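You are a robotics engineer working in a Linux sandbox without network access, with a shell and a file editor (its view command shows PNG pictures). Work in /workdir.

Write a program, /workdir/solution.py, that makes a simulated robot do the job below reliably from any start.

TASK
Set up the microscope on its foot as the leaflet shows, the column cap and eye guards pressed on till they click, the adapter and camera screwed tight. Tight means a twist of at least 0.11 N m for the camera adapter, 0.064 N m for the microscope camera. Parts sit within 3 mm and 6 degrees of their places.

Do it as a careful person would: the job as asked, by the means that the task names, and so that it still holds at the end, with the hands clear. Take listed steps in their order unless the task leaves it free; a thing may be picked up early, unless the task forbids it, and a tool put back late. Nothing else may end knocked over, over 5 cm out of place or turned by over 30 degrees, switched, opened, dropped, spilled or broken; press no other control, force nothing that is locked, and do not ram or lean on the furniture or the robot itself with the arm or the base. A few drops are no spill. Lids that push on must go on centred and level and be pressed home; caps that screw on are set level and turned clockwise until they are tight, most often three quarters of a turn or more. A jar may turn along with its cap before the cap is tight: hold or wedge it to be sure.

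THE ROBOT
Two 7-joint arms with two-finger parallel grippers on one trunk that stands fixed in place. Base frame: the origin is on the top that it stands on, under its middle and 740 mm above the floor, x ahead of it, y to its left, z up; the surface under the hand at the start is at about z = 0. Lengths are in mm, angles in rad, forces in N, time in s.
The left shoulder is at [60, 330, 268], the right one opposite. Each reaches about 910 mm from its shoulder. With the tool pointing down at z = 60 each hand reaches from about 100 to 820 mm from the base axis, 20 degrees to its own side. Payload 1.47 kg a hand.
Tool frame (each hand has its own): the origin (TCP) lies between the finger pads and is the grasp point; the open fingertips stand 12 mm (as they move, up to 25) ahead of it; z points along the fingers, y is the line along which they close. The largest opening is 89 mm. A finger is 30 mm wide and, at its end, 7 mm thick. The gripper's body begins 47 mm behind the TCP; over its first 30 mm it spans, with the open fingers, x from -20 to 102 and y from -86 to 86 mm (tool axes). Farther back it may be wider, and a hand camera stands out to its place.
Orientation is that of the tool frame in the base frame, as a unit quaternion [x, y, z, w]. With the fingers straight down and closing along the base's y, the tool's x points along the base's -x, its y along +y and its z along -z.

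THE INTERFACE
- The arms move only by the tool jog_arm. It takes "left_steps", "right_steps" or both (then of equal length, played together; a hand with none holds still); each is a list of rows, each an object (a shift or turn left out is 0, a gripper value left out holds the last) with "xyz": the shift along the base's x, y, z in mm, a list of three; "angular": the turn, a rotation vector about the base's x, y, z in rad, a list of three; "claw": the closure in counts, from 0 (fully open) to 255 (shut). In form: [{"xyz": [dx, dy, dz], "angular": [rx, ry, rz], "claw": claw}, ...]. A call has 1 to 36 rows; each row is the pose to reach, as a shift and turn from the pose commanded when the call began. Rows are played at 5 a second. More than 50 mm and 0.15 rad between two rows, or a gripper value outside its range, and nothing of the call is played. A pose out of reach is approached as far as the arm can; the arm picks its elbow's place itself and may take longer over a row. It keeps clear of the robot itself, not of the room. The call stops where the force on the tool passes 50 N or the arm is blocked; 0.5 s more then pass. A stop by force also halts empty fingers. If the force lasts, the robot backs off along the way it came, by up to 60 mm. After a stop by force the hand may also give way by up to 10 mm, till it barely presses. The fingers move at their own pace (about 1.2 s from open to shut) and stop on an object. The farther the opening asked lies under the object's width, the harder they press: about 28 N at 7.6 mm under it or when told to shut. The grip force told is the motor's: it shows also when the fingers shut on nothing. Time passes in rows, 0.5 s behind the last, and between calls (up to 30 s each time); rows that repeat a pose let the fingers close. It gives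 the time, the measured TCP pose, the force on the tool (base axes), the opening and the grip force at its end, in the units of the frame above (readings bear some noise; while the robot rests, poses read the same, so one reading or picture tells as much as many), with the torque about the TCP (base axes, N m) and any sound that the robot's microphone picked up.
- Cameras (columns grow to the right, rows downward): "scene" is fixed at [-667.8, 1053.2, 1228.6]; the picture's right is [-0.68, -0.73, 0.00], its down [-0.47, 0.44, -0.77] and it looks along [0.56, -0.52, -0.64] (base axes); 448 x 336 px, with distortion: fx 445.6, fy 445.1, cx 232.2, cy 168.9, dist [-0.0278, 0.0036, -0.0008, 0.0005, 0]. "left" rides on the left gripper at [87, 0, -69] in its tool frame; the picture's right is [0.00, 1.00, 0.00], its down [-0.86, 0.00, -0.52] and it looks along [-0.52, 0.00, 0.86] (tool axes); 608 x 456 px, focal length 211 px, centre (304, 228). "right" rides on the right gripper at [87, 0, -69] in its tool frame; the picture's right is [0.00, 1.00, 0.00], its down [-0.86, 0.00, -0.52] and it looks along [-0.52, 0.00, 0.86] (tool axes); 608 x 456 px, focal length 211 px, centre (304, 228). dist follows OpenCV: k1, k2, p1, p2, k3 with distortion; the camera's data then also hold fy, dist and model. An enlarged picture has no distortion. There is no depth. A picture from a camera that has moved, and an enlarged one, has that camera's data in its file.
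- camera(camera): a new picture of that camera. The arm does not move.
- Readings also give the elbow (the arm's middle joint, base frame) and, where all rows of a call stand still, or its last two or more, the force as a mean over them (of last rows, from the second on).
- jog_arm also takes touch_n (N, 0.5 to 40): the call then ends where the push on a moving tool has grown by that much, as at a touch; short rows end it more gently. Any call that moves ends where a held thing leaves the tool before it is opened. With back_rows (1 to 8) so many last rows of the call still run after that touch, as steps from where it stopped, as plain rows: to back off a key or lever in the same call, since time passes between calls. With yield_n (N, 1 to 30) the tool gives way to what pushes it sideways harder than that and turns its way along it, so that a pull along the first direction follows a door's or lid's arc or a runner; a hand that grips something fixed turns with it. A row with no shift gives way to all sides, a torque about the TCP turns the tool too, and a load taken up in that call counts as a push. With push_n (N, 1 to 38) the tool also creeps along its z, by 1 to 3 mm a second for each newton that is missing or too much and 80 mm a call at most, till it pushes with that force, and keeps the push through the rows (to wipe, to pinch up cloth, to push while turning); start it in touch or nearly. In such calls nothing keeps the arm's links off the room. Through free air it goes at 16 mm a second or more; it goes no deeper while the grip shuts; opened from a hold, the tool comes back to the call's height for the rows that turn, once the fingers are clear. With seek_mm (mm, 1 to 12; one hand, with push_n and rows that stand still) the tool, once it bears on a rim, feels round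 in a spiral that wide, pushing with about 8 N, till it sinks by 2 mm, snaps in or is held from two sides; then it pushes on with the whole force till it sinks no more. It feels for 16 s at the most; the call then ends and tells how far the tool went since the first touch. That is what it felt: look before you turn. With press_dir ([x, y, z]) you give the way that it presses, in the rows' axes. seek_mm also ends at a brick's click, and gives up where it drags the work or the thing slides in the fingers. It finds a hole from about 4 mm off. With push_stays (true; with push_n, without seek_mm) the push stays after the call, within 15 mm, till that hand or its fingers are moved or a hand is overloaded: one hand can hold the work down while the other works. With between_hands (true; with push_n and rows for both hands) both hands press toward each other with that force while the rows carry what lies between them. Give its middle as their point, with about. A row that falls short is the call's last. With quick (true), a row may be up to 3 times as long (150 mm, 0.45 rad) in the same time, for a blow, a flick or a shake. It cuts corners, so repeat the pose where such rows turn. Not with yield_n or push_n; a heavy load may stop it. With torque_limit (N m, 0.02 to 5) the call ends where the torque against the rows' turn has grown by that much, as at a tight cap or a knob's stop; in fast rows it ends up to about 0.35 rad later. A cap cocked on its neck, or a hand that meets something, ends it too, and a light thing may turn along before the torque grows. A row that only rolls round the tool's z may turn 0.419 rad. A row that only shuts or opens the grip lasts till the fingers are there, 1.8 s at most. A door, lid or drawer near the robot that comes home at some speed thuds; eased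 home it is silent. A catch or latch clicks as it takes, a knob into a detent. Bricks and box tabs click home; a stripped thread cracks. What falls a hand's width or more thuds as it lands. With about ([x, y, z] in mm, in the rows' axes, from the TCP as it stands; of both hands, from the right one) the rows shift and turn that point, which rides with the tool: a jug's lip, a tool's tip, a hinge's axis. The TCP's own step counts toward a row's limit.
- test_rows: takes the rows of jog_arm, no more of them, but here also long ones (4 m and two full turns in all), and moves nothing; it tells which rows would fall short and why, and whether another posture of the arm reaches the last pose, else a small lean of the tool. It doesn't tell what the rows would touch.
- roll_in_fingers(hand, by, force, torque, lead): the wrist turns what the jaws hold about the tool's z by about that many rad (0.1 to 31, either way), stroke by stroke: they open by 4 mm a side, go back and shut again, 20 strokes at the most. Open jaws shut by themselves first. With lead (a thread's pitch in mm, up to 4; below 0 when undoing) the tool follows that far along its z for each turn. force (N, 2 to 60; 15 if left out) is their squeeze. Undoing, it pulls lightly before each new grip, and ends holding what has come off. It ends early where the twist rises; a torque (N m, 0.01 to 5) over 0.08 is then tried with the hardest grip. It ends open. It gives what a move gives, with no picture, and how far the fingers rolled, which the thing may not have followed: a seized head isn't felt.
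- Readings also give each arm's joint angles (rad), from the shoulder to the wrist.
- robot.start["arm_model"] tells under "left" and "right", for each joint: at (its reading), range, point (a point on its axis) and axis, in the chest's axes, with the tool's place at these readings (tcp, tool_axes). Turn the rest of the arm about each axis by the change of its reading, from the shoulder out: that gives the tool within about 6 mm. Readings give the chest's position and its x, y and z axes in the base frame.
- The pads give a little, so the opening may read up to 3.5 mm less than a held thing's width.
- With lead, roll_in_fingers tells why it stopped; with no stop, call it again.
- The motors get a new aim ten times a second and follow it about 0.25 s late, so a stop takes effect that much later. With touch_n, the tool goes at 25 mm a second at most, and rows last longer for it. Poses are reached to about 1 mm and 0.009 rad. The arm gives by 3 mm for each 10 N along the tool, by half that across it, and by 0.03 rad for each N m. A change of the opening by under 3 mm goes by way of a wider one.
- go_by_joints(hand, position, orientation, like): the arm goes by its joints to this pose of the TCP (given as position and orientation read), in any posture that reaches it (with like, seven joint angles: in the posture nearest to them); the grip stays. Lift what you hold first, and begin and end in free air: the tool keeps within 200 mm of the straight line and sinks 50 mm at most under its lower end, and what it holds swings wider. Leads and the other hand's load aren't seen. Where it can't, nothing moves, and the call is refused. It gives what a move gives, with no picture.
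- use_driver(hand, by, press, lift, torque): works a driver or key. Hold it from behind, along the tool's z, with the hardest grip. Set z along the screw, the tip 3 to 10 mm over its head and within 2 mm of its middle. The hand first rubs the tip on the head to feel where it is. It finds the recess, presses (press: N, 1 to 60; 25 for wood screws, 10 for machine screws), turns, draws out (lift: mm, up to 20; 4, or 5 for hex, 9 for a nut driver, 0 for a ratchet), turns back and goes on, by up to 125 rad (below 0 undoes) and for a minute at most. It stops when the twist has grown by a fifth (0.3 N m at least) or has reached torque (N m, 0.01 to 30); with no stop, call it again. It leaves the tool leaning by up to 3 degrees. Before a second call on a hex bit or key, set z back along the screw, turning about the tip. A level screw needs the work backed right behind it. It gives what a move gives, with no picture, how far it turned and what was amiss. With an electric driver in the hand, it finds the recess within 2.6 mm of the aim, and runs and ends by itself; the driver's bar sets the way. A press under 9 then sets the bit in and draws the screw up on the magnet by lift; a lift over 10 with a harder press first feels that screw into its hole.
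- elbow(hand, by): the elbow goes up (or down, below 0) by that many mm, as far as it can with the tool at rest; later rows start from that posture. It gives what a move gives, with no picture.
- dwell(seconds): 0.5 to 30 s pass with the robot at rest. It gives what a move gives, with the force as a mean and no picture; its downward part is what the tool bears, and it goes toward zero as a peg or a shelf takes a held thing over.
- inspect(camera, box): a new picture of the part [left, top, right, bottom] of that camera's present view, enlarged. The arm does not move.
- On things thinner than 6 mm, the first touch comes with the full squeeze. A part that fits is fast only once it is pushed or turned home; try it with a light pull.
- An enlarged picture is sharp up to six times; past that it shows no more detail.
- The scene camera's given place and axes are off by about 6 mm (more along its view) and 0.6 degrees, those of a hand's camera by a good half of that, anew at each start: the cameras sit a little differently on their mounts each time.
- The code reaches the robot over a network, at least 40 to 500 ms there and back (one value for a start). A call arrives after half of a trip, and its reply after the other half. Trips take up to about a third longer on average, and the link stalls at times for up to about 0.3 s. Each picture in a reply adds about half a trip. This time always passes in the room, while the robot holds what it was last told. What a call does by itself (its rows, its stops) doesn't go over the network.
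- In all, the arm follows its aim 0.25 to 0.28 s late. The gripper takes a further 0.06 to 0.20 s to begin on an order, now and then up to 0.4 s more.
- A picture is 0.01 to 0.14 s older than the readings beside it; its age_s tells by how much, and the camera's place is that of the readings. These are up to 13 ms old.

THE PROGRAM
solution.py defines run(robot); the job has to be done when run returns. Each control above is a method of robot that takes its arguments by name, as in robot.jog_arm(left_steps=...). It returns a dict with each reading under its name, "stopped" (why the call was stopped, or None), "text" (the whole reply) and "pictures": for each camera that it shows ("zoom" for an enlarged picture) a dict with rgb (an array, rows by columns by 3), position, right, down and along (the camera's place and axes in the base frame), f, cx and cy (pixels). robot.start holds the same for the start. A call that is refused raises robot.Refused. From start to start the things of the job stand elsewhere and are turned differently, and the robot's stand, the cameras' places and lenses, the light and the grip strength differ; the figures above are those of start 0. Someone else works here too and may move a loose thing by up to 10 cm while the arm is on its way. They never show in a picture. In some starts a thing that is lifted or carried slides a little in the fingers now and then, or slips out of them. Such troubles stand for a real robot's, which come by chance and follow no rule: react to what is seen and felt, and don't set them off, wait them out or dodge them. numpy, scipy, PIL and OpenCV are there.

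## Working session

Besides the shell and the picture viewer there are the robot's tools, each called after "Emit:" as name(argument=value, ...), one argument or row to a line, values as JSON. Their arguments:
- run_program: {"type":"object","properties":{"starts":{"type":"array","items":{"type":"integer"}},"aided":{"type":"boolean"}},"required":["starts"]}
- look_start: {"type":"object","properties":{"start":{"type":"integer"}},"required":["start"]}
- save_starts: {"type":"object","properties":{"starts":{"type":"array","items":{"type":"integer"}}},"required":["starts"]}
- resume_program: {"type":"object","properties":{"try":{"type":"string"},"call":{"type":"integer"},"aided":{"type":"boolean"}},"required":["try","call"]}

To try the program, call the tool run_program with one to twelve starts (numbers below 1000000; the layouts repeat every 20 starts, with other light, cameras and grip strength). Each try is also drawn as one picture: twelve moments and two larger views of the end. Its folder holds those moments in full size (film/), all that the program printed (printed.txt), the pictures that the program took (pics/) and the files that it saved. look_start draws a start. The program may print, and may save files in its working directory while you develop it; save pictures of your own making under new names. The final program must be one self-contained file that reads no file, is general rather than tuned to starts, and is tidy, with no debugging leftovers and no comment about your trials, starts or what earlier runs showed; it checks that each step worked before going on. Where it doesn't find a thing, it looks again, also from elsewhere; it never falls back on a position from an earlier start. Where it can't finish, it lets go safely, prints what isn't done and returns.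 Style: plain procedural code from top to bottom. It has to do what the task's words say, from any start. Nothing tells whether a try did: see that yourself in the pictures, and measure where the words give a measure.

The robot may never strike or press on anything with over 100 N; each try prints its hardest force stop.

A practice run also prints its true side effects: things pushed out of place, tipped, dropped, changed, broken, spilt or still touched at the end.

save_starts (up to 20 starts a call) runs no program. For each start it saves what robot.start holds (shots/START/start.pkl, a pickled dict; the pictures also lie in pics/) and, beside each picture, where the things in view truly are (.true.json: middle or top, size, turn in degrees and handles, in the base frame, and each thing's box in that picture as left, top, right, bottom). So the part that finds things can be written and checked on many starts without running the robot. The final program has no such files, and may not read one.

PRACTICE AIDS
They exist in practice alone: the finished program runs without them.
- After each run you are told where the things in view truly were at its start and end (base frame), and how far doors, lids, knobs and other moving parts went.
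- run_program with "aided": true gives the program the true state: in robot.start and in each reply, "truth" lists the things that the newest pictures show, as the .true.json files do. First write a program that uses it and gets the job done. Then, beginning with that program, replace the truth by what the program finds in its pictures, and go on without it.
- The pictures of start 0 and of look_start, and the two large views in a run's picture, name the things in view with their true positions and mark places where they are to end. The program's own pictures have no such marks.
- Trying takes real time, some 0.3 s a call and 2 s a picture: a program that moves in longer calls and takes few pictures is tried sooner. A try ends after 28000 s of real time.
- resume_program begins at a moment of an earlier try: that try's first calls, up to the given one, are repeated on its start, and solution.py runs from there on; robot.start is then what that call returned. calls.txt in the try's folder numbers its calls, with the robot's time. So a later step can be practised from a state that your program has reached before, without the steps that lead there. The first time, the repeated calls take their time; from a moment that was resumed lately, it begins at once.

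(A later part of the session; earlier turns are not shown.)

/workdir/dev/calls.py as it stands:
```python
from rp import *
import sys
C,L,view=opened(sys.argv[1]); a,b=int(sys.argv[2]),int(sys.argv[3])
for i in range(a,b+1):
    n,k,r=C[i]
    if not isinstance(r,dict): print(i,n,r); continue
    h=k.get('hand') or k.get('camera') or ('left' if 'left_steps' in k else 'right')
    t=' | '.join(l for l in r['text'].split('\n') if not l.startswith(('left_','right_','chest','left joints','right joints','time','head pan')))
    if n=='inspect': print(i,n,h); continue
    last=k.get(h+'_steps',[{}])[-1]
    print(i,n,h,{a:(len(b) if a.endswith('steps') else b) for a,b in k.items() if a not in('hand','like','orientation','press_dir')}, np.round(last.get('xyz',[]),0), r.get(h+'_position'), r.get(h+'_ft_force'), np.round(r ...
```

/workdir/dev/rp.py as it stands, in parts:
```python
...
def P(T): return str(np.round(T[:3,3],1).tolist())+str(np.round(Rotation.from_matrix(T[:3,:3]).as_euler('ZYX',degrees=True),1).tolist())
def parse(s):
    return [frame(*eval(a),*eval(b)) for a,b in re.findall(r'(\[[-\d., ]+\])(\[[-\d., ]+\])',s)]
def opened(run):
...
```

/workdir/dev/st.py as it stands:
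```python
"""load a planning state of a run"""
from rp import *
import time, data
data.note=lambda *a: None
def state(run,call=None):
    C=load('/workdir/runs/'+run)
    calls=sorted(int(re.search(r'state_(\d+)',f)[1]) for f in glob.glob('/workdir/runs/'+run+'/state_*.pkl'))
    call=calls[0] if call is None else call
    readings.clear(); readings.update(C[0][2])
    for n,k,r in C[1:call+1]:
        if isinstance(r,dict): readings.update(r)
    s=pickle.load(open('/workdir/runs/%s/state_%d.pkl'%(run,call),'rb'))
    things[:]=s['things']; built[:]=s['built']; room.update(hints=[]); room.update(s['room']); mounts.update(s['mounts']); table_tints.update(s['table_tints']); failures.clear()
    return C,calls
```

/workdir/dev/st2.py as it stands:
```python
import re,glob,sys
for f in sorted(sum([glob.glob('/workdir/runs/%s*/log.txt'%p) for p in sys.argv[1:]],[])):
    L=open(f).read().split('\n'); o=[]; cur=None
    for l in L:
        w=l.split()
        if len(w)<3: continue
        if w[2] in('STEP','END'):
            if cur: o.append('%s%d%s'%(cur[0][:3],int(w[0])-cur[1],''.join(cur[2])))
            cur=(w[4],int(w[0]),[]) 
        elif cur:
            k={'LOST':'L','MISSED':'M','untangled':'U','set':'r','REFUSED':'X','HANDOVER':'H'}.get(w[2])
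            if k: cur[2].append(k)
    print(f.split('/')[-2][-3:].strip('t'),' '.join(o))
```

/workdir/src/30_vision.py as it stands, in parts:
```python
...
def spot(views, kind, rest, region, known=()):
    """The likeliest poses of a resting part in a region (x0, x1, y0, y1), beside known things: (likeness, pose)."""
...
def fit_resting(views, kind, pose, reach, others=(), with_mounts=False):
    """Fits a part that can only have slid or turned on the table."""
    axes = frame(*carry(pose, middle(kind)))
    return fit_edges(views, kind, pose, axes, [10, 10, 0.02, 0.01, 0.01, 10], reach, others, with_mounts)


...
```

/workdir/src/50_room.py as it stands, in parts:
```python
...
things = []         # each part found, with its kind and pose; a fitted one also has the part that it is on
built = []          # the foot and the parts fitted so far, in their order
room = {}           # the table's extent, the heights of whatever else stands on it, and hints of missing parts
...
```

```bash
cd /workdir/dev && python st2.py 030; for s in 146 148 141; do echo == $s; grep -E " (LOST|MISSED|UNREACHABLE|HANDOVER|untangled|STEP) " ../runs/030_start$s/log.txt | cut -c1-150 | grep -v STEP; done
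```

```text
140 cla18 boa19 lam21 lam16 col20 sle19 bra21 cap18 zoo17 hea24 eye22 eye17 gua21 gua63Mr ada60 cam67
141 cla50M boa25 lam21 lam127rLHrrrL col20 sle19 bra43L cap263 zoo19 hea21 eye17 eye19 gua23 gua79U ada80r cam68
143 cla49rL boa21 lam21 lam19 col19 sle23 bra23 cap18 zoo23 hea19 eye19 eye18 gua19 gua21 ada174LHr cam66
144 cla19 boa20 lam20 lam19 col20 sle19 bra24 cap20 zoo23 hea23 eye17 eye19 gua21 gua32r ada74r cam69
146 cla21 boa19 lam17 lam20 col19 sle18 bra22 cap34r zoo22 hea21 eye20 eye34U gua24 gua38r ada63 cam75r
147 cla21 boa17 lam23 lam18 col19 sle17 bra25 cap20 zoo19 hea23 eye22 eye25 gua18 gua34r ada62 cam60
148 cla25 boa19 lam20 lam89r col19 sle23 bra20 cap147 zoo34 hea44r eye23 eye24 gua26 gua88r ada110rL cam83r
149 cla35r boa19 lam20 lam18 col27 sle21 bra32M cap23 zoo26 hea23 eye22 eye20 gua17 gua42r ada60 cam59
150 cla20 boa19 lam20 lam21 col22 sle20 bra17 cap20 zoo16 hea18 eye18 eye22 gua23 gua20 ada81r cam62
151 cla25 boa19 lam18 lam16 col23 sle24 bra57r cap22 zoo86M hea21 eye23 eye42M gua21 gua20 ada61 cam58
152 cla20 boa33r lam20 lam18 col19 sle20 bra48r cap38r zoo23 hea22 eye28 eye21 gua20 gua17 ada74r cam64
155 cla19 boa20 lam17 lam23 col21 sle19 bra22 cap22 zoo19 hea20 eye20 eye21 gua20 gua38L ada65 cam65
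== 146
482 t1550 UNREACHABLE left [228.7, -339.1, 50.7][50.0, 15.0, 180.0] left hand would fall short: row 8, 9, 10, 11, 12, 13, 14, 15, 16, 17, 18, 19, 20, 
499 t1600 untangled left [242.0, 620.0, 420.2][90.2, -0.1, 179.9] [-0.98, -0.41, -0.02, 1.88, -0.01, 1.66, 0.57]
541 t1697 UNREACHABLE left [126.2, -178.4, 27.1][18.3, 0.0, -180.0] ould fall short: row 18, 19, 20, 21, 22, 23, 24, 25, 26, 27 (row 18: the arm would
543 t1699 UNREACHABLE left [126.2, -178.4, 27.1][18.3, 0.0, -180.0] ould fall short: row 18, 19, 20, 21, 22, 23, 24, 25, 26, 27 (row 18: the arm would
== 148
145 t439 untangled right [239.5, -620.2, 419.8][-90.0, 0.0, 179.8] [-0.98, -0.41, -0.02, 1.88, -0.01, 1.67, 0.56]
297 t1002 UNREACHABLE left [122.6, -175.7, 26.3][30.2, -0.0, -180.0] fall short: row 20, 21, 22, 23, 24, 25, 26, 27, 28, 29, 30 (row 20: the arm would
301 t1014 UNREACHABLE left [122.6, -175.7, 26.3][30.2, -0.0, -180.0] ould fall short: row 18, 19, 20, 21, 22, 23, 24, 25, 26, 27 (row 18: the arm woul
548 t1667 UNREACHABLE left [117.3, -127.0, 215.0][-150.0, 0.0, -180.0] nd would fall short: row 5, 6, 7, 8, 9, 10, 11, 12, 13, 14 (row 5: the arm woul
553 t1708 UNREACHABLE left [117.3, -127.0, 215.0][-150.0, 0.0, -180.0] left hand would fall short: row 24, 25 (row 24: the arm would meet the other ar
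930 t2759 LOST [552.2, -40.9, 31.0][-90.6, -0.1, 0.5] 0.1 stopped in row 1 (right hand): the held thing left the tool; the commanded pose is now the m
== 141
305 t1002 MISSED clamp stopped in row 17 (left hand): the force on the tool changed by as much as was asked; the commanded pose now lies on the row's 
433 t1365 LOST [158.5, 137.1, 77.9][-130.1, 0.3, 0.2] 0.0 stopped in row 8 (left hand): the held thing left the tool; the commanded pose is now the me
467 t1490 HANDOVER True [-0.2, -0.2, -0.2][-0.5, 0.0, -0.1] 
488 t1547 LOST [169.7, 12.0, 33.9][89.9, -0.0, 0.2] 14.3 stopped in row 2 (left hand): the force on the tool changed by as much as was asked; the comm
569 t1736 LOST [422.0, 248.6, 40.1][-151.2, -0.0, -0.6] 0.0 stopped in row 8 (left hand): the held thing left the tool; the commanded pose is now the 
987 t3113 untangled left [239.8, 620.8, 419.8][89.9, 0.1, -179.8] [-0.98, -0.4, -0.02, 1.88, -0.01, 1.67, 0.56]
1046 t3255 UNREACHABLE right [421.5, 248.5, 29.2][-45.0, 15.0, 180.0] right hand would fall short: row 9, 10 (row 9: the arm is stretched; short by 13
```

```bash
cd /workdir/dev && for s in 146 148 141; do echo == $s; awk '/ STEP 1 /{exit} {print}' ../runs/030_start$s/log.txt | grep -vE " travel | elbow " | cut -c1-200 | awk '/recognise/{n++; if(n>6) next} /confirm/{m++; if (m>5) next} {print}' | tail -16; grep " STEP 1 " ../runs/030_start$s/log.txt; done
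```

```text
== 146
55 t130 calibrated [348.7, -97.7, 0.0][-88.7, -0.0, -0.0] 0.77 (0.8 0.81 0.78 0.89 0.84 0.89) ([2.4, 2.4, 5.7][0.1, 0.2, -0.2] [-1.6, -0.7, 3.9][0.7, -0.2, -0.2])
55 t130 [-105.0, 690.0, -705.0, 995.0] ((foot [348.7, -97.7, 0.0][-88.7, -0.0, -0.0]) (cap [116.3, 210.2, 0.0][5.6, -0.0, -0.0]) (camera [210.6, -430.0, -0.0][0.3, -0.0, 0.0]) (sleeve [520.7, 114.8, 0
61 t171 recognise board (([221.5, 154.6, 12.0][-90.0, 0.0, 0.0] 1.65) ([220.5, 153.2, 0.0][-89.8, -0.0, -0.0] 1.5) ([220.6, 152.1, 2.9][-89.8, 1.2, 180.0] 1.47) ([221.5, 154.7, 14.9][-89.7, 1.2, -180.
66 t186   confirm [221.9, 154.7, 12.0][-90.2, 0.0, 0.0] 0.82 1.67
66 t186   confirm [221.9, 154.8, 12.0][-90.2, 0.0, 0.0] 0.83 1.69
66 t186   confirm [220.5, 153.2, 0.1][-89.8, -0.0, 0.0] 0.33 1.06
66 t186   confirm [223.2, 157.9, -0.0][-90.1, 0.0, 0.0] 0.45 1.17
66 t186   confirm [220.6, 152.1, 2.9][-89.9, 1.2, 180.0] 0.43 1.02
73 t206 recognise column (([261.1, 598.0, 18.0][1.3, -89.9, -91.2] 1.1) ([263.4, 784.6, 13.2][-0.1, 0.1, 90.0] 1.03) ([260.3, 744.6, 18.0][-176.8, -89.9, -92.8] 1.02) ([242.3, 740.7, -0.0][14.1, 0.0, 
74 t206 recognise column (([350.0, 631.6, 21.3][0.3, 56.3, -90.0] 1.04) ([248.2, 774.3, 13.2][90.1, 0.1, 90.0] 0.82) ([244.3, 688.7, 17.9][-136.7, -89.9, -71.6] 0.78))
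75 t206 recognise column (([347.4, 438.3, 21.3][0.2, 56.2, -90.0] 0.97) ([247.0, 634.1, 13.2][90.3, 0.0, 90.0] 0.92))
93 t295 recognise column (([21.0, 186.2, -0.0][49.3, -0.0, 0.0] 1.46) ([71.7, 243.0, 0.0][49.2, -0.0, 0.0] 1.39) ([111.5, 287.5, 0.0][47.5, -0.0, -0.0] 1.2) ([-74.9, 123.8, 13.2][131.4, 0.1, 90.0] 0.9
94 t295 recognise column (([118.7, 313.3, 21.4][23.4, 56.3, -90.0] 0.72) ([122.8, 307.6, 18.0][23.2, -89.9, -93.1] 0.67) ([137.6, 347.0, 13.2][-120.2, 0.0, 90.0] 0.62) ([73.8, 388.0, 21.4][22.8, 56.3,
245 t997 STEP 1 clamp 06:53:56 cpu 715 rss 278
== 148
54 t132 calibrated [380.2, -237.2, 0.0][-78.5, -0.0, -0.0] 0.77 (0.85 0.83 0.86 0.86 0.81 0.83) ([0.3, 0.8, 9.4][-0.3, -0.4, -0.4] [-4.8, -2.9, -5.4][-0.2, 0.5, 0.0])
54 t132 [-60.0, 740.0, -795.0, 995.0] ((foot [380.2, -237.2, 0.0][-78.5, -0.0, -0.0]) (camera [166.8, -415.1, -0.0][36.3, 0.0, -0.0]) (sleeve [633.1, 6.1, 0.0][153.4, 0.0, -0.0]) (column [360.7, 106.6
62 t181 recognise guard (([-73.9, -437.1, 17.2][92.6, -11.2, 90.0] 0.91) ([-60.2, -458.8, 17.2][-84.9, -11.2, 90.0] 0.9) ([-71.6, -418.0, 0.0][-0.2, -0.0, -0.0] 0.75) ([-69.6, -453.8, -0.0][-1.1, 0.0,
63 t181 recognise guard (([-60.0, -466.5, 17.2][-86.5, -11.3, 90.0] 0.89))
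64 t181 recognise guard (([-71.4, -402.5, 17.2][92.0, -11.3, 90.0] 0.9))
71 t209 recognise guard (([-47.6, -57.2, 17.1][-89.6, -11.2, 90.0] 0.93) ([-56.0, -55.8, 0.0][-3.1, -0.0, 0.0] 0.84))
72 t209 recognise guard (([-47.8, -177.5, 17.1][-83.0, -11.3, 90.0] 0.84) ([-47.6, -162.1, 17.2][-90.6, -11.2, 90.0] 0.82) ([-67.1, -180.0, 0.0][-0.0, -0.0, 0.0] 0.78) ([-67.3, -170.0, 0.0][-0.0, -0.0
73 t209 recognise guard (([-60.5, -75.5, 17.2][3.7, -11.2, 90.0] 0.84))
97 t282   confirm [500.0, -397.4, 17.1][-84.6, -11.2, 90.0] 0.0 0.6
97 t282   confirm [500.0, -397.4, 17.1][-84.6, -11.2, 90.0] 0.0 0.6
97 t282   confirm [495.9, -396.5, 0.0][0.0, 0.0, 0.0] 0.0 0.58
97 t282   confirm [495.9, -396.5, 0.0][0.0, 0.0, 0.0] 0.0 0.58
97 t282   confirm [499.4, -400.8, 17.1][-102.8, -11.2, 90.0] -0.02 0.58
145 t439 untangled right [239.5, -620.2, 419.8][-90.0, 0.0, 179.8] [-0.98, -0.41, -0.02, 1.88, -0.01, 1.67, 0.56]
295 t1002 STEP 1 clamp 06:49:34 cpu 522 rss 280
== 141
54 t120 calibrated [367.4, 46.7, -0.0][-97.2, -0.0, -0.0] 0.77 (0.86 0.83 0.85 0.82 0.75 0.82) ([0.3, -0.6, -4.8][0.3, -0.4, -0.1] [-0.6, 3.7, -4.9][0.2, 0.2, -0.1])
54 t120 [-50.0, 740.0, -545.0, 995.0] ((foot [367.4, 46.7, -0.0][-97.2, -0.0, -0.0]) (camera [241.1, -262.0, -0.0][47.5, 0.0, -0.0]) (column [476.6, 260.7, 0.0][167.9, 0.0, 0.0]) (clamp [196.5, 210.4,
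60 t161 recognise guard (([-57.6, -80.7, 17.2][-171.2, -11.3, 90.0] 0.97) ([-46.8, -73.1, 17.2][-82.1, -11.3, 90.0] 0.94) ([-67.4, -82.9, 0.0][0.1, 0.0, 0.0] 0.89))
61 t161 recognise guard (([-59.3, 114.2, 17.2][175.9, -11.3, 90.0] 0.87) ([-67.4, 135.4, 0.0][4.5, -0.0, -0.0] 0.87) ([-67.3, 106.3, -0.0][0.1, 0.0, 0.0] 0.85) ([-67.3, 104.5, -0.0][-0.1, -0.0, -0.0] 
62 t161 recognise guard (([-51.3, -194.8, 17.2][-67.1, -11.2, 90.0] 0.85))
69 t179 recognise guard (([-50.0, -80.9, 17.2][-84.1, -11.3, 90.0] 0.93) ([-50.0, -107.5, 17.2][-81.2, -11.3, 90.0] 0.9))
70 t179 recognise guard (([-54.5, 47.0, 17.1][0.1, -11.3, 90.0] 1.03) ([-63.0, 50.5, 17.2][88.6, -11.3, 90.0] 0.91))
71 t179 recognise guard (([-67.2, 116.6, -0.0][0.0, 0.0, 0.0] 0.79) ([-67.2, 99.9, -0.0][-0.0, 0.0, 0.0] 0.79))
80 t217   confirm [-47.0, 32.9, 17.2][1.9, -11.3, 90.0] 0.13 0.46
80 t217   confirm [-58.6, 39.2, 17.1][-2.1, -11.3, 90.0] 0.25 0.86
80 t217   confirm [-63.7, 50.5, 17.2][87.4, -11.3, 90.0] 0.14 0.83
80 t217   confirm [-74.2, 53.3, 17.2][91.8, -11.2, 90.0] 0.0 0.56
80 t217   confirm [-45.7, 33.6, 17.1][-8.4, -11.3, 90.0] 0.15 0.59
298 t983 STEP 1 clamp 06:50:41 cpu 572 rss 285
```

```bash
cd /workdir/dev && python lg.py 030_start141 'STEP 8 ' 1 400 170 | grep -vE "confirm|recognise" | head -40; echo; python lg.py 030_start148 'STEP 8 ' 1 400 170 | grep -vE "confirm|recognise" | head -30
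```

```text
603 STEP 8 cap 07:08:51 cpu 856 rss 285
603 PLAN cap 0.14 left [0,0,27][-15,0,180] None False
608 seen cap [306,-108,0][-83,0,0.0] 0.54 (5.84 4.93)
638 PLAN cap 0.29 left [0,0,27][-15,0,180] None False
645 seen cap [301,-109,0.0][-48,0,0.0] 0.48 (5.06 3.11)
849 PLAN cap 0.23 left [0,0,27][-15,0,180] None False
854 seen cap [458,460,0.1][-71,0,0] 0.93 (0.04 0.18)
856 gripped [0.55,-1.04,0.52] 29.6 27.6 [0.8,0.4,0.5]
860 held cap [0.2,0.1,-0.2][0,0.1,0.0] 0.93
860 measured foot [0,0,0][0,0,0.0] 0.0
860 measured column [-0.4,-0.1,0.0][0,-0.1,-0.1] 0.75
861 aligned [-0.21,0.15,11] [-0.59,07,0.9] [0.01,0.03,0.02] 29.6 
862 touch [0.47,1.29,-0.28] [-0.75,0.53,4.2] [03,0.03,05] 29.6 
863 press [1.4,1.77,-4.49] [-2.79,-5.7,18] [-0.22,0.1,0.05] 29.6 heard: snap
863 RELEASE [446,34,201][-97,-0.9,0.8] 29.6 heard: snap
866 measured foot [-2.7,0.4,0.9][-1.7,-0.4,0.4] 0.64
866 measured column [1.5,2.1,-0.8][0.7,0.2,0.5] 0.66
866 seated cap [0.8,-0.1,-1.2][0,0.1,-0.3] 0.88
56 lines

510 STEP 8 cap 06:59:36 cpu 619 rss 280
510 PLAN cap 2.18 left [0,0,25][-90,0,180] (cap [550,-40,0.0][-60,0,0.0]) False
519 seen cap [209,-255,0.0][73,0,0] 0.52 (4.19 2.38)
548 UNREACHABLE left [117,-127,215][-150,0,-180] nd would fall short: row 5,6,7,8,9,10,11,12,13,14 (row 5: the arm would meet the other arm; short by 21.0 mm and 0.122 ra
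553 UNREACHABLE left [117,-127,215][-150,0,-180] left hand would fall short: row 24,25 (row 24: the arm would meet the other arm; short by 38.0 mm and 0.0 rad; another po
632 PLAN cap 0.14 right [0,0,27][15,0,180] None False
640 seen cap [253,141,0.1][-48,0,0.0] 0.91 (0.38 6.99)
643 gripped [0.06,-0.26,0.62] 29.9 28.1 [0.9,0.3,-0.2]
648 held cap [0,0.1,-0.2][0,0.6,0] 0.92
648 measured foot [0.1,-0.2,0][0.1,0,0] 0.81
648 measured column [-1.2,-0.4,0.1][-0.1,-0.2,0.2] 0.83
652 aligned [-0.56,-0.67,11] [0.22,0.06,0.2] [02,0.01,03] 29.9 
653 touch [0.91,0.77,0.57] [0.69,-0.65,1.0] [0.02,01,01] 29.9 stopped in row 8 (right hand): TOUCH
654 press [0.29,2.46,-4.22] [-0.28,-5.85,17] [-0.18,0.01,0.08] 29.9 heard: snap
654 RELEASE [460,-221,201][-78,-0.1,0.3] 29.9 heard: snap
657 measured foot [-0.4,-0.6,0.8][-0.6,0.1,0.1] 0.84
657 measured column [-0.7,2.1,0.1][1.0,-0.5,0.1] 0.84
657 seated cap [0.9,0.2,-0.9][0,0.1,-0.1] 0.9
38 lines
```

```bash
cd /workdir/dev && cat sv.py | head -50; cat > x6.py <<'E'
from st import *
run=sys.argv[1]
C,L,view=opened(run)
idx=[i for i,(n,k,r) in enumerate(C) if n=='inspect'][:8]
views=[view(i) for i in idx]
foot={'kind':'foot','pose':parse([l for l in L if ' calibrated ' in l][-1])[0],'on':None}
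things[:]=[foot]; built[:]=[foot]
ims=[]
for kind in ('cap','guard'):
    for score,pose in spot(views,kind,np.eye(4),room['table'],things):
        if score>0.55:
            p,s=fit_resting(views,kind,pose,4)
            print(run,kind,P(p),round(score,2),round(s,2))
E
python x6.py 030_start141 & python x6.py 030_start148 > /tmp/a1; wait; cat /tmp/a1
```

```text
from rp import *
import os,multiprocessing as mp
Lay=pickle.load(open('layouts.pkl','rb'))
def one(run):
    try:
        C,L,view=opened(run)
        idx=[i for i,c in enumerate(C) if c[0]=='inspect'][:8]
        views=[view(i) for i in idx]
        foot={'kind':'foot','pose':parse([l for l in L if ' calibrated ' in l][-1])[0],'on':None}
        things[:]=[foot]; built[:]=[foot]
        truth=[(NAMES[t['name']],np.array(t['centre'][:2])) for t in Lay[int(run.split('start')[1])%20] if t['name'] in NAMES]
        out=[]
        for least,yaws in ((0.58,[0]),(0.42,[0,-20,20,-40,40])):
            n=len(things); take_stock(views,least,yaws)
            for t in things[n:]:
                ok=any(k==t['kind'] and norm(c-centre_of(t)[:2])<20 for k,c in truth)
                if not ok or least<0.5:
                    out.append('%s%s %s %s c%.2f e%.2f'%('weak ' if least<0.5 else 'STRONG ','ok' if ok else 'FALSE',t['kind'],centre_of(t)[:2].astype(int).tolist(),colour_fit(views,t['kind'],t['pose']),fit_resting(views,t['kind'],t['pose'],1)[1]))
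        for k,c in truth:
            if not any(t['kind']==k and norm(c-centre_of(t)[:2])<20 for t in things): out.append('MISS %s %s'%(k,c.astype(int).tolist()))
        return run,out
    except Exception as e: return run,[repr(e)]
if __name__=='__main__':
    runs=[r for r in sorted(os.listdir('../runs')) if r[:3] in sys.argv[1:] and os.path.exists('../runs/%s/log.txt'%r)]
    with mp.Pool(2) as p:
        for r,o in p.imap(one,runs): print(r,o,flush=True)
030_start141 cap [304.6, -113.9, 0.0][4.7, 0.0, -0.0] 0.84 0.65
030_start141 cap [130.4, 446.7, 0.0][3.3, -0.0, 0.0] 0.81 0.5
030_start141 cap [571.0, 253.0, -0.0][1.3, 0.0, -0.0] 0.78 0.43
030_start141 cap [458.2, 461.7, 0.0][-2.8, 0.0, 0.0] 0.74 0.69
030_start141 cap [573.5, 256.0, -0.0][0.7, 0.0, -0.0] 0.73 0.24
030_start141 cap [436.3, -293.3, 0.0][-0.7, -0.0, -0.0] 0.71 0.57
030_start141 cap [172.3, -96.6, 0.0][2.6, 0.0, -0.0] 0.71 0.33
030_start141 cap [474.1, 564.3, -0.0][-20.0, 0.0, -0.0] 0.7 0.36
030_start141 guard [304.1, -112.3, -0.0][-8.5, 0.0, 0.0] 0.85 0.6
030_start141 guard [437.0, -290.4, -0.0][6.4, 0.0, 0.0] 0.83 0.64
030_start141 guard [131.1, 449.3, 0.0][-1.0, 0.0, -0.0] 0.79 0.39
030_start141 guard [128.8, 450.8, 0.0][6.3, 0.0, -0.0] 0.7 0.36
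030_start141 guard [34.2, -5.5, 0.0][2.9, 0.0, -0.0] 0.64 0.27
030_start141 guard [569.9, 250.0, 0.0][1.6, -0.0, 0.0] 0.64 0.36
030_start141 guard [173.1, -88.2, 0.0][-13.3, 0.0, -0.0] 0.63 0.29
030_start141 guard [572.3, 260.3, -0.0][-1.4, -0.0, 0.0] 0.6 0.26
030_start148 cap [213.6, -257.3, 0.0][-5.4, 0.0, -0.0] 0.86 0.7
030_start148 cap [494.7, -617.2, 0.0][1.0, 0.0, -0.0] 0.85 0.56
030_start148 cap [420.1, 64.8, 0.0][-0.1, -0.0, 0.0] 0.83 0.5
030_start148 cap [548.3, -48.0, 0.0][-2.6, 0.0, -0.0] 0.81 0.43
030_start148 cap [474.9, 486.0, -0.0][-16.5, -0.0, 0.0] 0.75 0.34
030_start148 cap [503.9, -552.3, 0.0][5.9, -0.0, 0.0] 0.73 0.31
030_start148 cap [473.1, 431.2, -0.0][-13.1, 0.0, 0.0] 0.73 0.28
030_start148 cap [180.1, -583.9, 0.0][-10.7, -0.0, -0.0] 0.71 0.4
030_start148 guard [213.2, -255.7, -0.0][-13.5, 0.0, 0.0] 0.85 0.61
030_start148 guard [496.0, -616.1, -0.0][-0.6, -0.0, 0.0] 0.8 0.54
030_start148 guard [420.3, 67.2, 0.0][5.4, 0.0, -0.0] 0.75 0.44
030_start148 guard [550.0, -49.6, 0.0][14.1, -0.0, 0.0] 0.75 0.45
030_start148 guard [178.4, -570.4, -0.0][-2.7, -0.0, 0.0] 0.64 0.38
030_start148 guard [34.1, -5.9, 0.0][-2.1, 0.0, 0.0] 0.63 0.28
030_start148 guard [161.9, -592.0, -0.0][11.0, 0.0, -0.0] 0.6 0.2
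030_start148 guard [501.6, -566.5, 0.0][-13.1, 0.0, 0.0] 0.6 0.37
```

```bash
cd /workdir/dev && awk '/ STEP 1 /{exit} {print}' ../runs/030_start146/log.txt | awk '/confirm/{ if ($NF>1.1) print; next} /recognise column/{ if ($0 ~ /\(\(\[[0-9]{1,2}\./) print; next} /travel/{print $1,$3,$4,$5,$6,$7,$8}' | cut -c1-200 | sed -n '8,75p'; grep -E "seen column|PLAN column" ../runs/030_start146/log.txt | cut -c1-150
```

```text
64 travel left [231.5, 171.9, 215.0][-120.0, 0.0,
66 t186   confirm [221.9, 154.7, 12.0][-90.2, 0.0, 0.0] 0.82 1.67
66 t186   confirm [221.9, 154.8, 12.0][-90.2, 0.0, 0.0] 0.83 1.69
66 t186   confirm [223.2, 157.9, -0.0][-90.1, 0.0, 0.0] 0.45 1.17
66 t186   confirm [223.1, 155.3, 2.9][-89.5, 1.2, -180.0] 0.63 1.23
66 t186   confirm [221.9, 154.9, 14.9][-90.2, 1.2, -180.0] 0.76 1.39
66 t186   confirm [221.9, 154.9, 14.9][-90.2, 1.2, -180.0] 0.76 1.39
70 travel left [283.1, 712.8, 215.0][180.0, 0.0,
78 travel left [240.9, 695.0, 215.0][-0.0, 0.0,
84 travel left [329.5, 728.5, 215.0][-0.0, 0.0,
90 travel left [228.4, 440.0, 215.0][30.0, 0.0,
93 t295 recognise column (([21.0, 186.2, -0.0][49.3, -0.0, 0.0] 1.46) ([71.7, 243.0, 0.0][49.2, -0.0, 0.0] 1.39) ([111.5, 287.5, 0.0][47.5, -0.0, -0.0] 1.2) ([-74.9, 123.8, 13.2][131.4, 0.1, 90.0] 0.9
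98 travel left [38.3, 196.2, 300.0][-150.0, 0.0,
103 travel left [402.6, 482.2, 215.0][-90.0, 0.0,
112 travel left [567.4, 479.1, 300.0][90.0, 0.0,
118 travel left [345.0, -83.0, 215.0][180.0, 0.0,
126 travel left [261.9, -80.7, 225.5][-0.0, 0.0,
130 travel left [320.8, -156.6, 215.0][-0.0, 0.0,
135 travel left [560.0, -65.7, 215.0][-120.0, 0.0,
143 travel left [357.4, -63.3, 215.0][60.0, 0.0,
147 travel left [525.0, -105.1, 215.0][90.0, 0.0,
155 travel right [335.0, -361.3, 215.0][120.0, 0.0,
164 travel right [335.7, -150.8, 215.0][-60.0, 0.0,
169 travel right [497.4, -365.1, 300.0][-60.0, 0.0,
175 travel right [117.3, -73.0, 215.0][-150.0, 0.0,
180 t722 recognise column (([62.8, 109.4, 0.0][140.9, 0.0, 0.0] 0.87))
183 travel right [282.4, -168.5, 215.0][30.0, 0.0,
188 travel right [345.0, 178.0, 215.0][180.0, 0.0,
196 travel right [326.5, -24.1, 215.0][-0.0, 0.0,
200 travel right [540.0, -326.7, 215.0][-60.0, 0.0,
208 travel right [549.6, -365.3, 300.0][120.0, 0.0,
212 travel right [524.1, -265.3, 215.0][90.0, 0.0,
220 travel left [560.0, 195.3, 215.0][-120.0, 0.0,
228 travel left [290.5, -234.0, 215.0][30.0, 0.0,
235 travel left [117.3, 168.0, 215.0][150.0, 0.0,
238 t976 recognise column (([46.5, 216.9, 0.0][100.5, 0.0, 0.0] 1.17) ([46.1, 182.4, 18.0][50.4, -89.9, -97.9] 1.03) ([87.1, 243.3, 18.0][135.0, -89.9, -92.9] 0.9) ([-82.1, 319.6, 21.3][-137.6, 56.3, 
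243 travel left [98.5, 186.9, 215.0][-30.0, 0.0,
245 t997   confirm [46.1, 216.6, 0.0][41.4, 0.0, 0.0] 0.67 1.32
245 t997   confirm [46.2, 216.6, 0.1][41.4, 0.0, -0.0] 0.67 1.31
322 t1204 PLAN column 2.3 left [1.8, 0.0, 172.9][-0.0, 15.0, 180.0] None False
327 t1221 seen column [46.5, 216.6, 0.0][-138.3, -0.0, -0.0] 0.75 (0.32 0.29)
```

```bash
cd /workdir/dev && grep -E "^(9[3-9]|10[0-3]) " ../runs/030_start146/log.txt | cut -c1-420; python calls.py 030_start146 96 101 | cut -c1-330; python lg.py 030_start141 'STEP 4 ' 1 400 190 | grep -vE "confirm|recognise|measured" | head -50
```

```text
93 t295 recognise column (([21.0, 186.2, -0.0][49.3, -0.0, 0.0] 1.46) ([71.7, 243.0, 0.0][49.2, -0.0, 0.0] 1.39) ([111.5, 287.5, 0.0][47.5, -0.0, -0.0] 1.2) ([-74.9, 123.8, 13.2][131.4, 0.1, 90.0] 0.99) ([-48.0, 108.0, 21.4][-41.9, 56.2, -90.0] 0.91) ([-6.8, 202.7, 21.4][-47.5, 56.3, -90.0] 0.73))
94 t295 recognise column (([118.7, 313.3, 21.4][23.4, 56.3, -90.0] 0.72) ([122.8, 307.6, 18.0][23.2, -89.9, -93.1] 0.67) ([137.6, 347.0, 13.2][-120.2, 0.0, 90.0] 0.62) ([73.8, 388.0, 21.4][22.8, 56.3, -90.0] 0.59))
95 t295 recognise column (([156.9, 479.9, 0.0][-0.0, 0.0, 0.0] 0.57))
98 t315 travel left [38.3, 196.2, 300.0][-150.0, 0.0, -180.0] True None [-0.58, 1.14, -0.2] [1.17, -1.32, 0.23, 2.63, 0.22, 1.82, -1.33]
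100 t316   confirm [21.3, 186.5, -0.0][49.2, -0.0, 0.0] 0.01 0.44
100 t316   confirm [26.6, 197.9, 0.0][44.6, 0.0, -0.0] 0.43 0.9
100 t316   confirm [66.2, 235.6, 0.0][46.0, 0.0, -0.0] 0.44 0.99
100 t316   confirm [72.4, 242.0, -0.0][44.5, 0.0, 0.0] 0.46 0.94
100 t316   confirm [113.7, 289.9, 0.1][48.9, -0.0, -0.0] 0.25 0.77
100 t316   confirm [108.8, 270.8, 0.0][41.3, -0.0, 0.0] 0.19 0.64
100 t316   confirm [-75.2, 123.4, 13.2][131.4, 0.1, 90.0] 0.06 0.37
100 t316   confirm [-74.8, 123.8, 13.2][131.4, 0.1, 90.0] 0.07 0.37
100 t316   confirm [18.3, 187.5, 0.0][36.0, 0.0, -0.0] 0.01 0.39
100 t316   confirm [30.6, 194.5, 0.0][20.3, -0.0, -0.0] 0.15 0.65
100 t316   confirm [20.0, 185.2, -0.0][63.8, -0.0, 0.0] 0.15 0.52
100 t316   confirm [22.2, 193.6, -0.0][65.6, -0.0, -0.0] 0.21 0.63
100 t316   confirm [12.7, 189.2, -0.0][-8.0, 0.0, 0.0] 0.0 0.38
100 t316   confirm [31.8, 191.8, 0.0][-4.0, 0.0, 0.0] 0.19 0.6
100 t316   confirm [22.2, 182.3, -0.0][102.0, -0.0, 0.0] 0.1 0.52
100 t316   confirm [21.5, 195.2, 0.0][83.8, -0.0, 0.0] 0.15 0.55
100 t316   confirm [63.9, 233.8, -0.0][45.2, -0.0, 0.0] 0.47 1.04
100 t316   confirm [72.4, 241.9, -0.0][42.9, 0.0, 0.0] 0.46 1.0
100 t316   confirm [63.9, 243.2, 0.0][76.5, -0.0, -0.0] 0.12 0.61
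100 t316   confirm [72.0, 242.5, 0.0][77.5, -0.0, 0.0] 0.28 0.71
100 t316   confirm [68.1, 248.8, 0.0][16.1, -0.0, 0.0] 0.08 0.67
100 t316   confirm [76.6, 234.8, 0.0][-3.5, 0.0, 0.0] 0.23 0.64
100 t316   confirm [62.0, 241.3, -0.0][77.5, -0.0, -0.0] 0.12 0.64
100 t316   confirm [74.8, 243.5, -0.0][91.5, 0.0, -0.0] 0.24 0.65
100 t316   confirm [40.9, 209.6, 4.7][51.7, -11.0, -0.4] 0.1 0.43
100 t316   confirm [41.7, 212.6, 11.6][45.0, -17.3, -0.3] 0.18 0.59
100 t316   confirm [55.7, 226.3, 0.5][45.2, 4.2, 0.3] 0.39 1.02
100 t316   confirm [100.0, 268.5, 11.1][41.8, -22.0, 1.0] 0.38 1.05
100 t316   confirm [85.0, 258.1, 11.3][49.3, 24.8, 0.5] 0.16 0.63
100 t316   confirm [110.8, 296.7, 0.8][46.8, -4.6, 0.8] 0.1 0.61
100 t316   confirm [-76.0, 122.6, 15.6][131.5, 0.3, 91.0] -0.01 0.3
100 t316   confirm [-73.2, 125.2, 11.6][131.5, -0.1, 89.0] -0.02 0.29
103 t353 travel left [402.6, 482.2, 215.0][-90.0, 0.0, 180.0] True None [0.54, -0.68, -1.6] [0.37, -0.41, -0.72, 2.38, -0.3, 1.09, -1.74]
96 test_rows left {'left_steps': 19} [-190. -244.   84.] None None [] None every row is in reach
97 jog_arm left {'left_steps': 20} [ -33. -223.   84.] [195.7, 217.2, 300.0] [-0.1, -0.6, 0.3] [0.47, -1.11, 0.12, 2.6, 0.11, 1.64, -0.68] 88.8 
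98 jog_arm left {'left_steps': 15} [-157.  -21.    0.] [37.7, 197.3, 299.8] [-0.6, -0.3, 0.5] [1.17, -1.32, 0.23, 2.63, 0.22, 1.82, -1.33] 88.8 
99 jog_arm left {'left_steps': 1} [ 1. -1.  0.] [38.0, 196.1, 300.8] [-0.9, 0.7, -0.9] [1.17, -1.32, 0.22, 2.63, 0.22, 1.82, -1.34] 88.8 
100 inspect left
101 test_rows left {'left_steps': 28} [365. 286. -86.] None None [] None every row is in reach
394 STEP 4 lamp 06:55:24 cpu 661 rss 285
394 PLAN lamp 4.02 left [4.9,0,38][180,-30,180] None False
399 seen lamp [133,448,0.0][10,0,0.0] 0.88 (0.62 0.89)
401 gripped [0.32,-0.79,-0.58] 31.5 27.7 [-1.2,-0.2,0.1]
408 held lamp [0.8,0,-1.4][0,-0.1,0] 0.74
414 held lamp [-0.9,-0.1,0.7][0.1,0.5,-0.1] 0.88
415 set down lamp [147,151,0.4][-149,0,0] 0.38 stopped in row 12 (left hand): TOUCH
423 PLAN lamp 3.62 left [7.3,0,36][0,15,180] None False
428 seen lamp [147,151,0.0][-149,0,0.0] 0.84 (2.01 0.1)
431 gripped [0.55,07,-0.36] 31.6 28.2 [-0.3,0.2,0.6]
433 travel left [346,-8.2,79][83,14,-179] False stopped in row 8 (left hand): the held thing left the tool
433 LOST [158,137,77][-130,0.3,0.2] 0.0 stopped in row 8 (left hand): the held thing left the tool
442 PLAN lamp 3.97 right [0,10,-1.7][90,-78,0.0] None (25.4 31.4 [0,0,41][180,0,180] [437,-26,308][180,0,50])
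449 seen lamp [180,82,19][54,0.3,101] 0.82 (0.39 0.06)
452 gripped [0.02,02,0.45] 25.5 27.2 [-0.6,-0.3,0.1]
460 held lamp [0.7,-0.2,-0.7][0.1,-0.5,-0.3] 0.84
467 HANDOVER True [-0.2,-0.2,-0.2][-0.5,0,-0.1] 
478 held lamp [3.1,-1.8,4.6][0.6,-17,-0.4] 0.38
478 held lamp [-1.6,0,17][0,0.5,0.0] 0.29
479 set down lamp [142,142,34][104,0.1,0.2] 34.16 stopped in row 2 (left hand): TOUCH
482 held lamp [9.9,-1.9,-1.4][-1.0,-20,-0.3] 0.42
482 held lamp [0.8,0.2,15][0,-1.5,0.0] 0.29
483 set down lamp [275,237,33][150,0,-0.3] 33.86 stopped in row 2 (left hand): TOUCH
486 held lamp [3.6,0.9,3.5][0.4,-24,0.1] 0.37
486 held lamp [0.6,0.1,15][0,-1.2,0.1] 0.27
487 set down lamp [169,12,33][89,0,0.2] 33.86 stopped in row 2 (left hand): TOUCH
488 LOST [169,12,33][89,0,0.2] 14.3 stopped in row 2 (left hand): TOUCH
498 PLAN lamp 1.16 right [2.0,0,33][0,0,180] None False
505 seen lamp [174,14,0][104,0,0.0] 0.83 (0.25 0.24)
508 gripped [0.31,-0.35,0.57] 31.6 28.2 [0.1,0.6,0.0]
513 held lamp [0,-0.1,-0.5][-0.1,-0.6,-0.1] 0.88
515 aligned [0.34,-0.61,16] [0.56,0.37,0.0] [02,03,0.01] 31.6 
516 touch [-0.11,0.05,11] [-0.71,0.01,0.1] [0,0.03,02] 31.6 stopped in row 6 (right hand): TOUCH
517 push [-0.2,-0.17,11] [-2.4,-1.01,1.29] [0.03,0.02,02] 31.6 
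518 seek [-1.02,0.31,0.03] [-2.96,-0.17,10] [0.12,0.02,0.04] 31.6 the right tool went since the first touch: [-0.6,-1.0,-0.3]
518 RELEASE [344,-15,18][83,-0.4,-0.2] 31.6 the right tool went since the first touch: [-0.6,-1.0,-0.3]
521 seated lamp [0,0.2,0.3][0.1,-0.2,0.1] 0.87
46 lines
```

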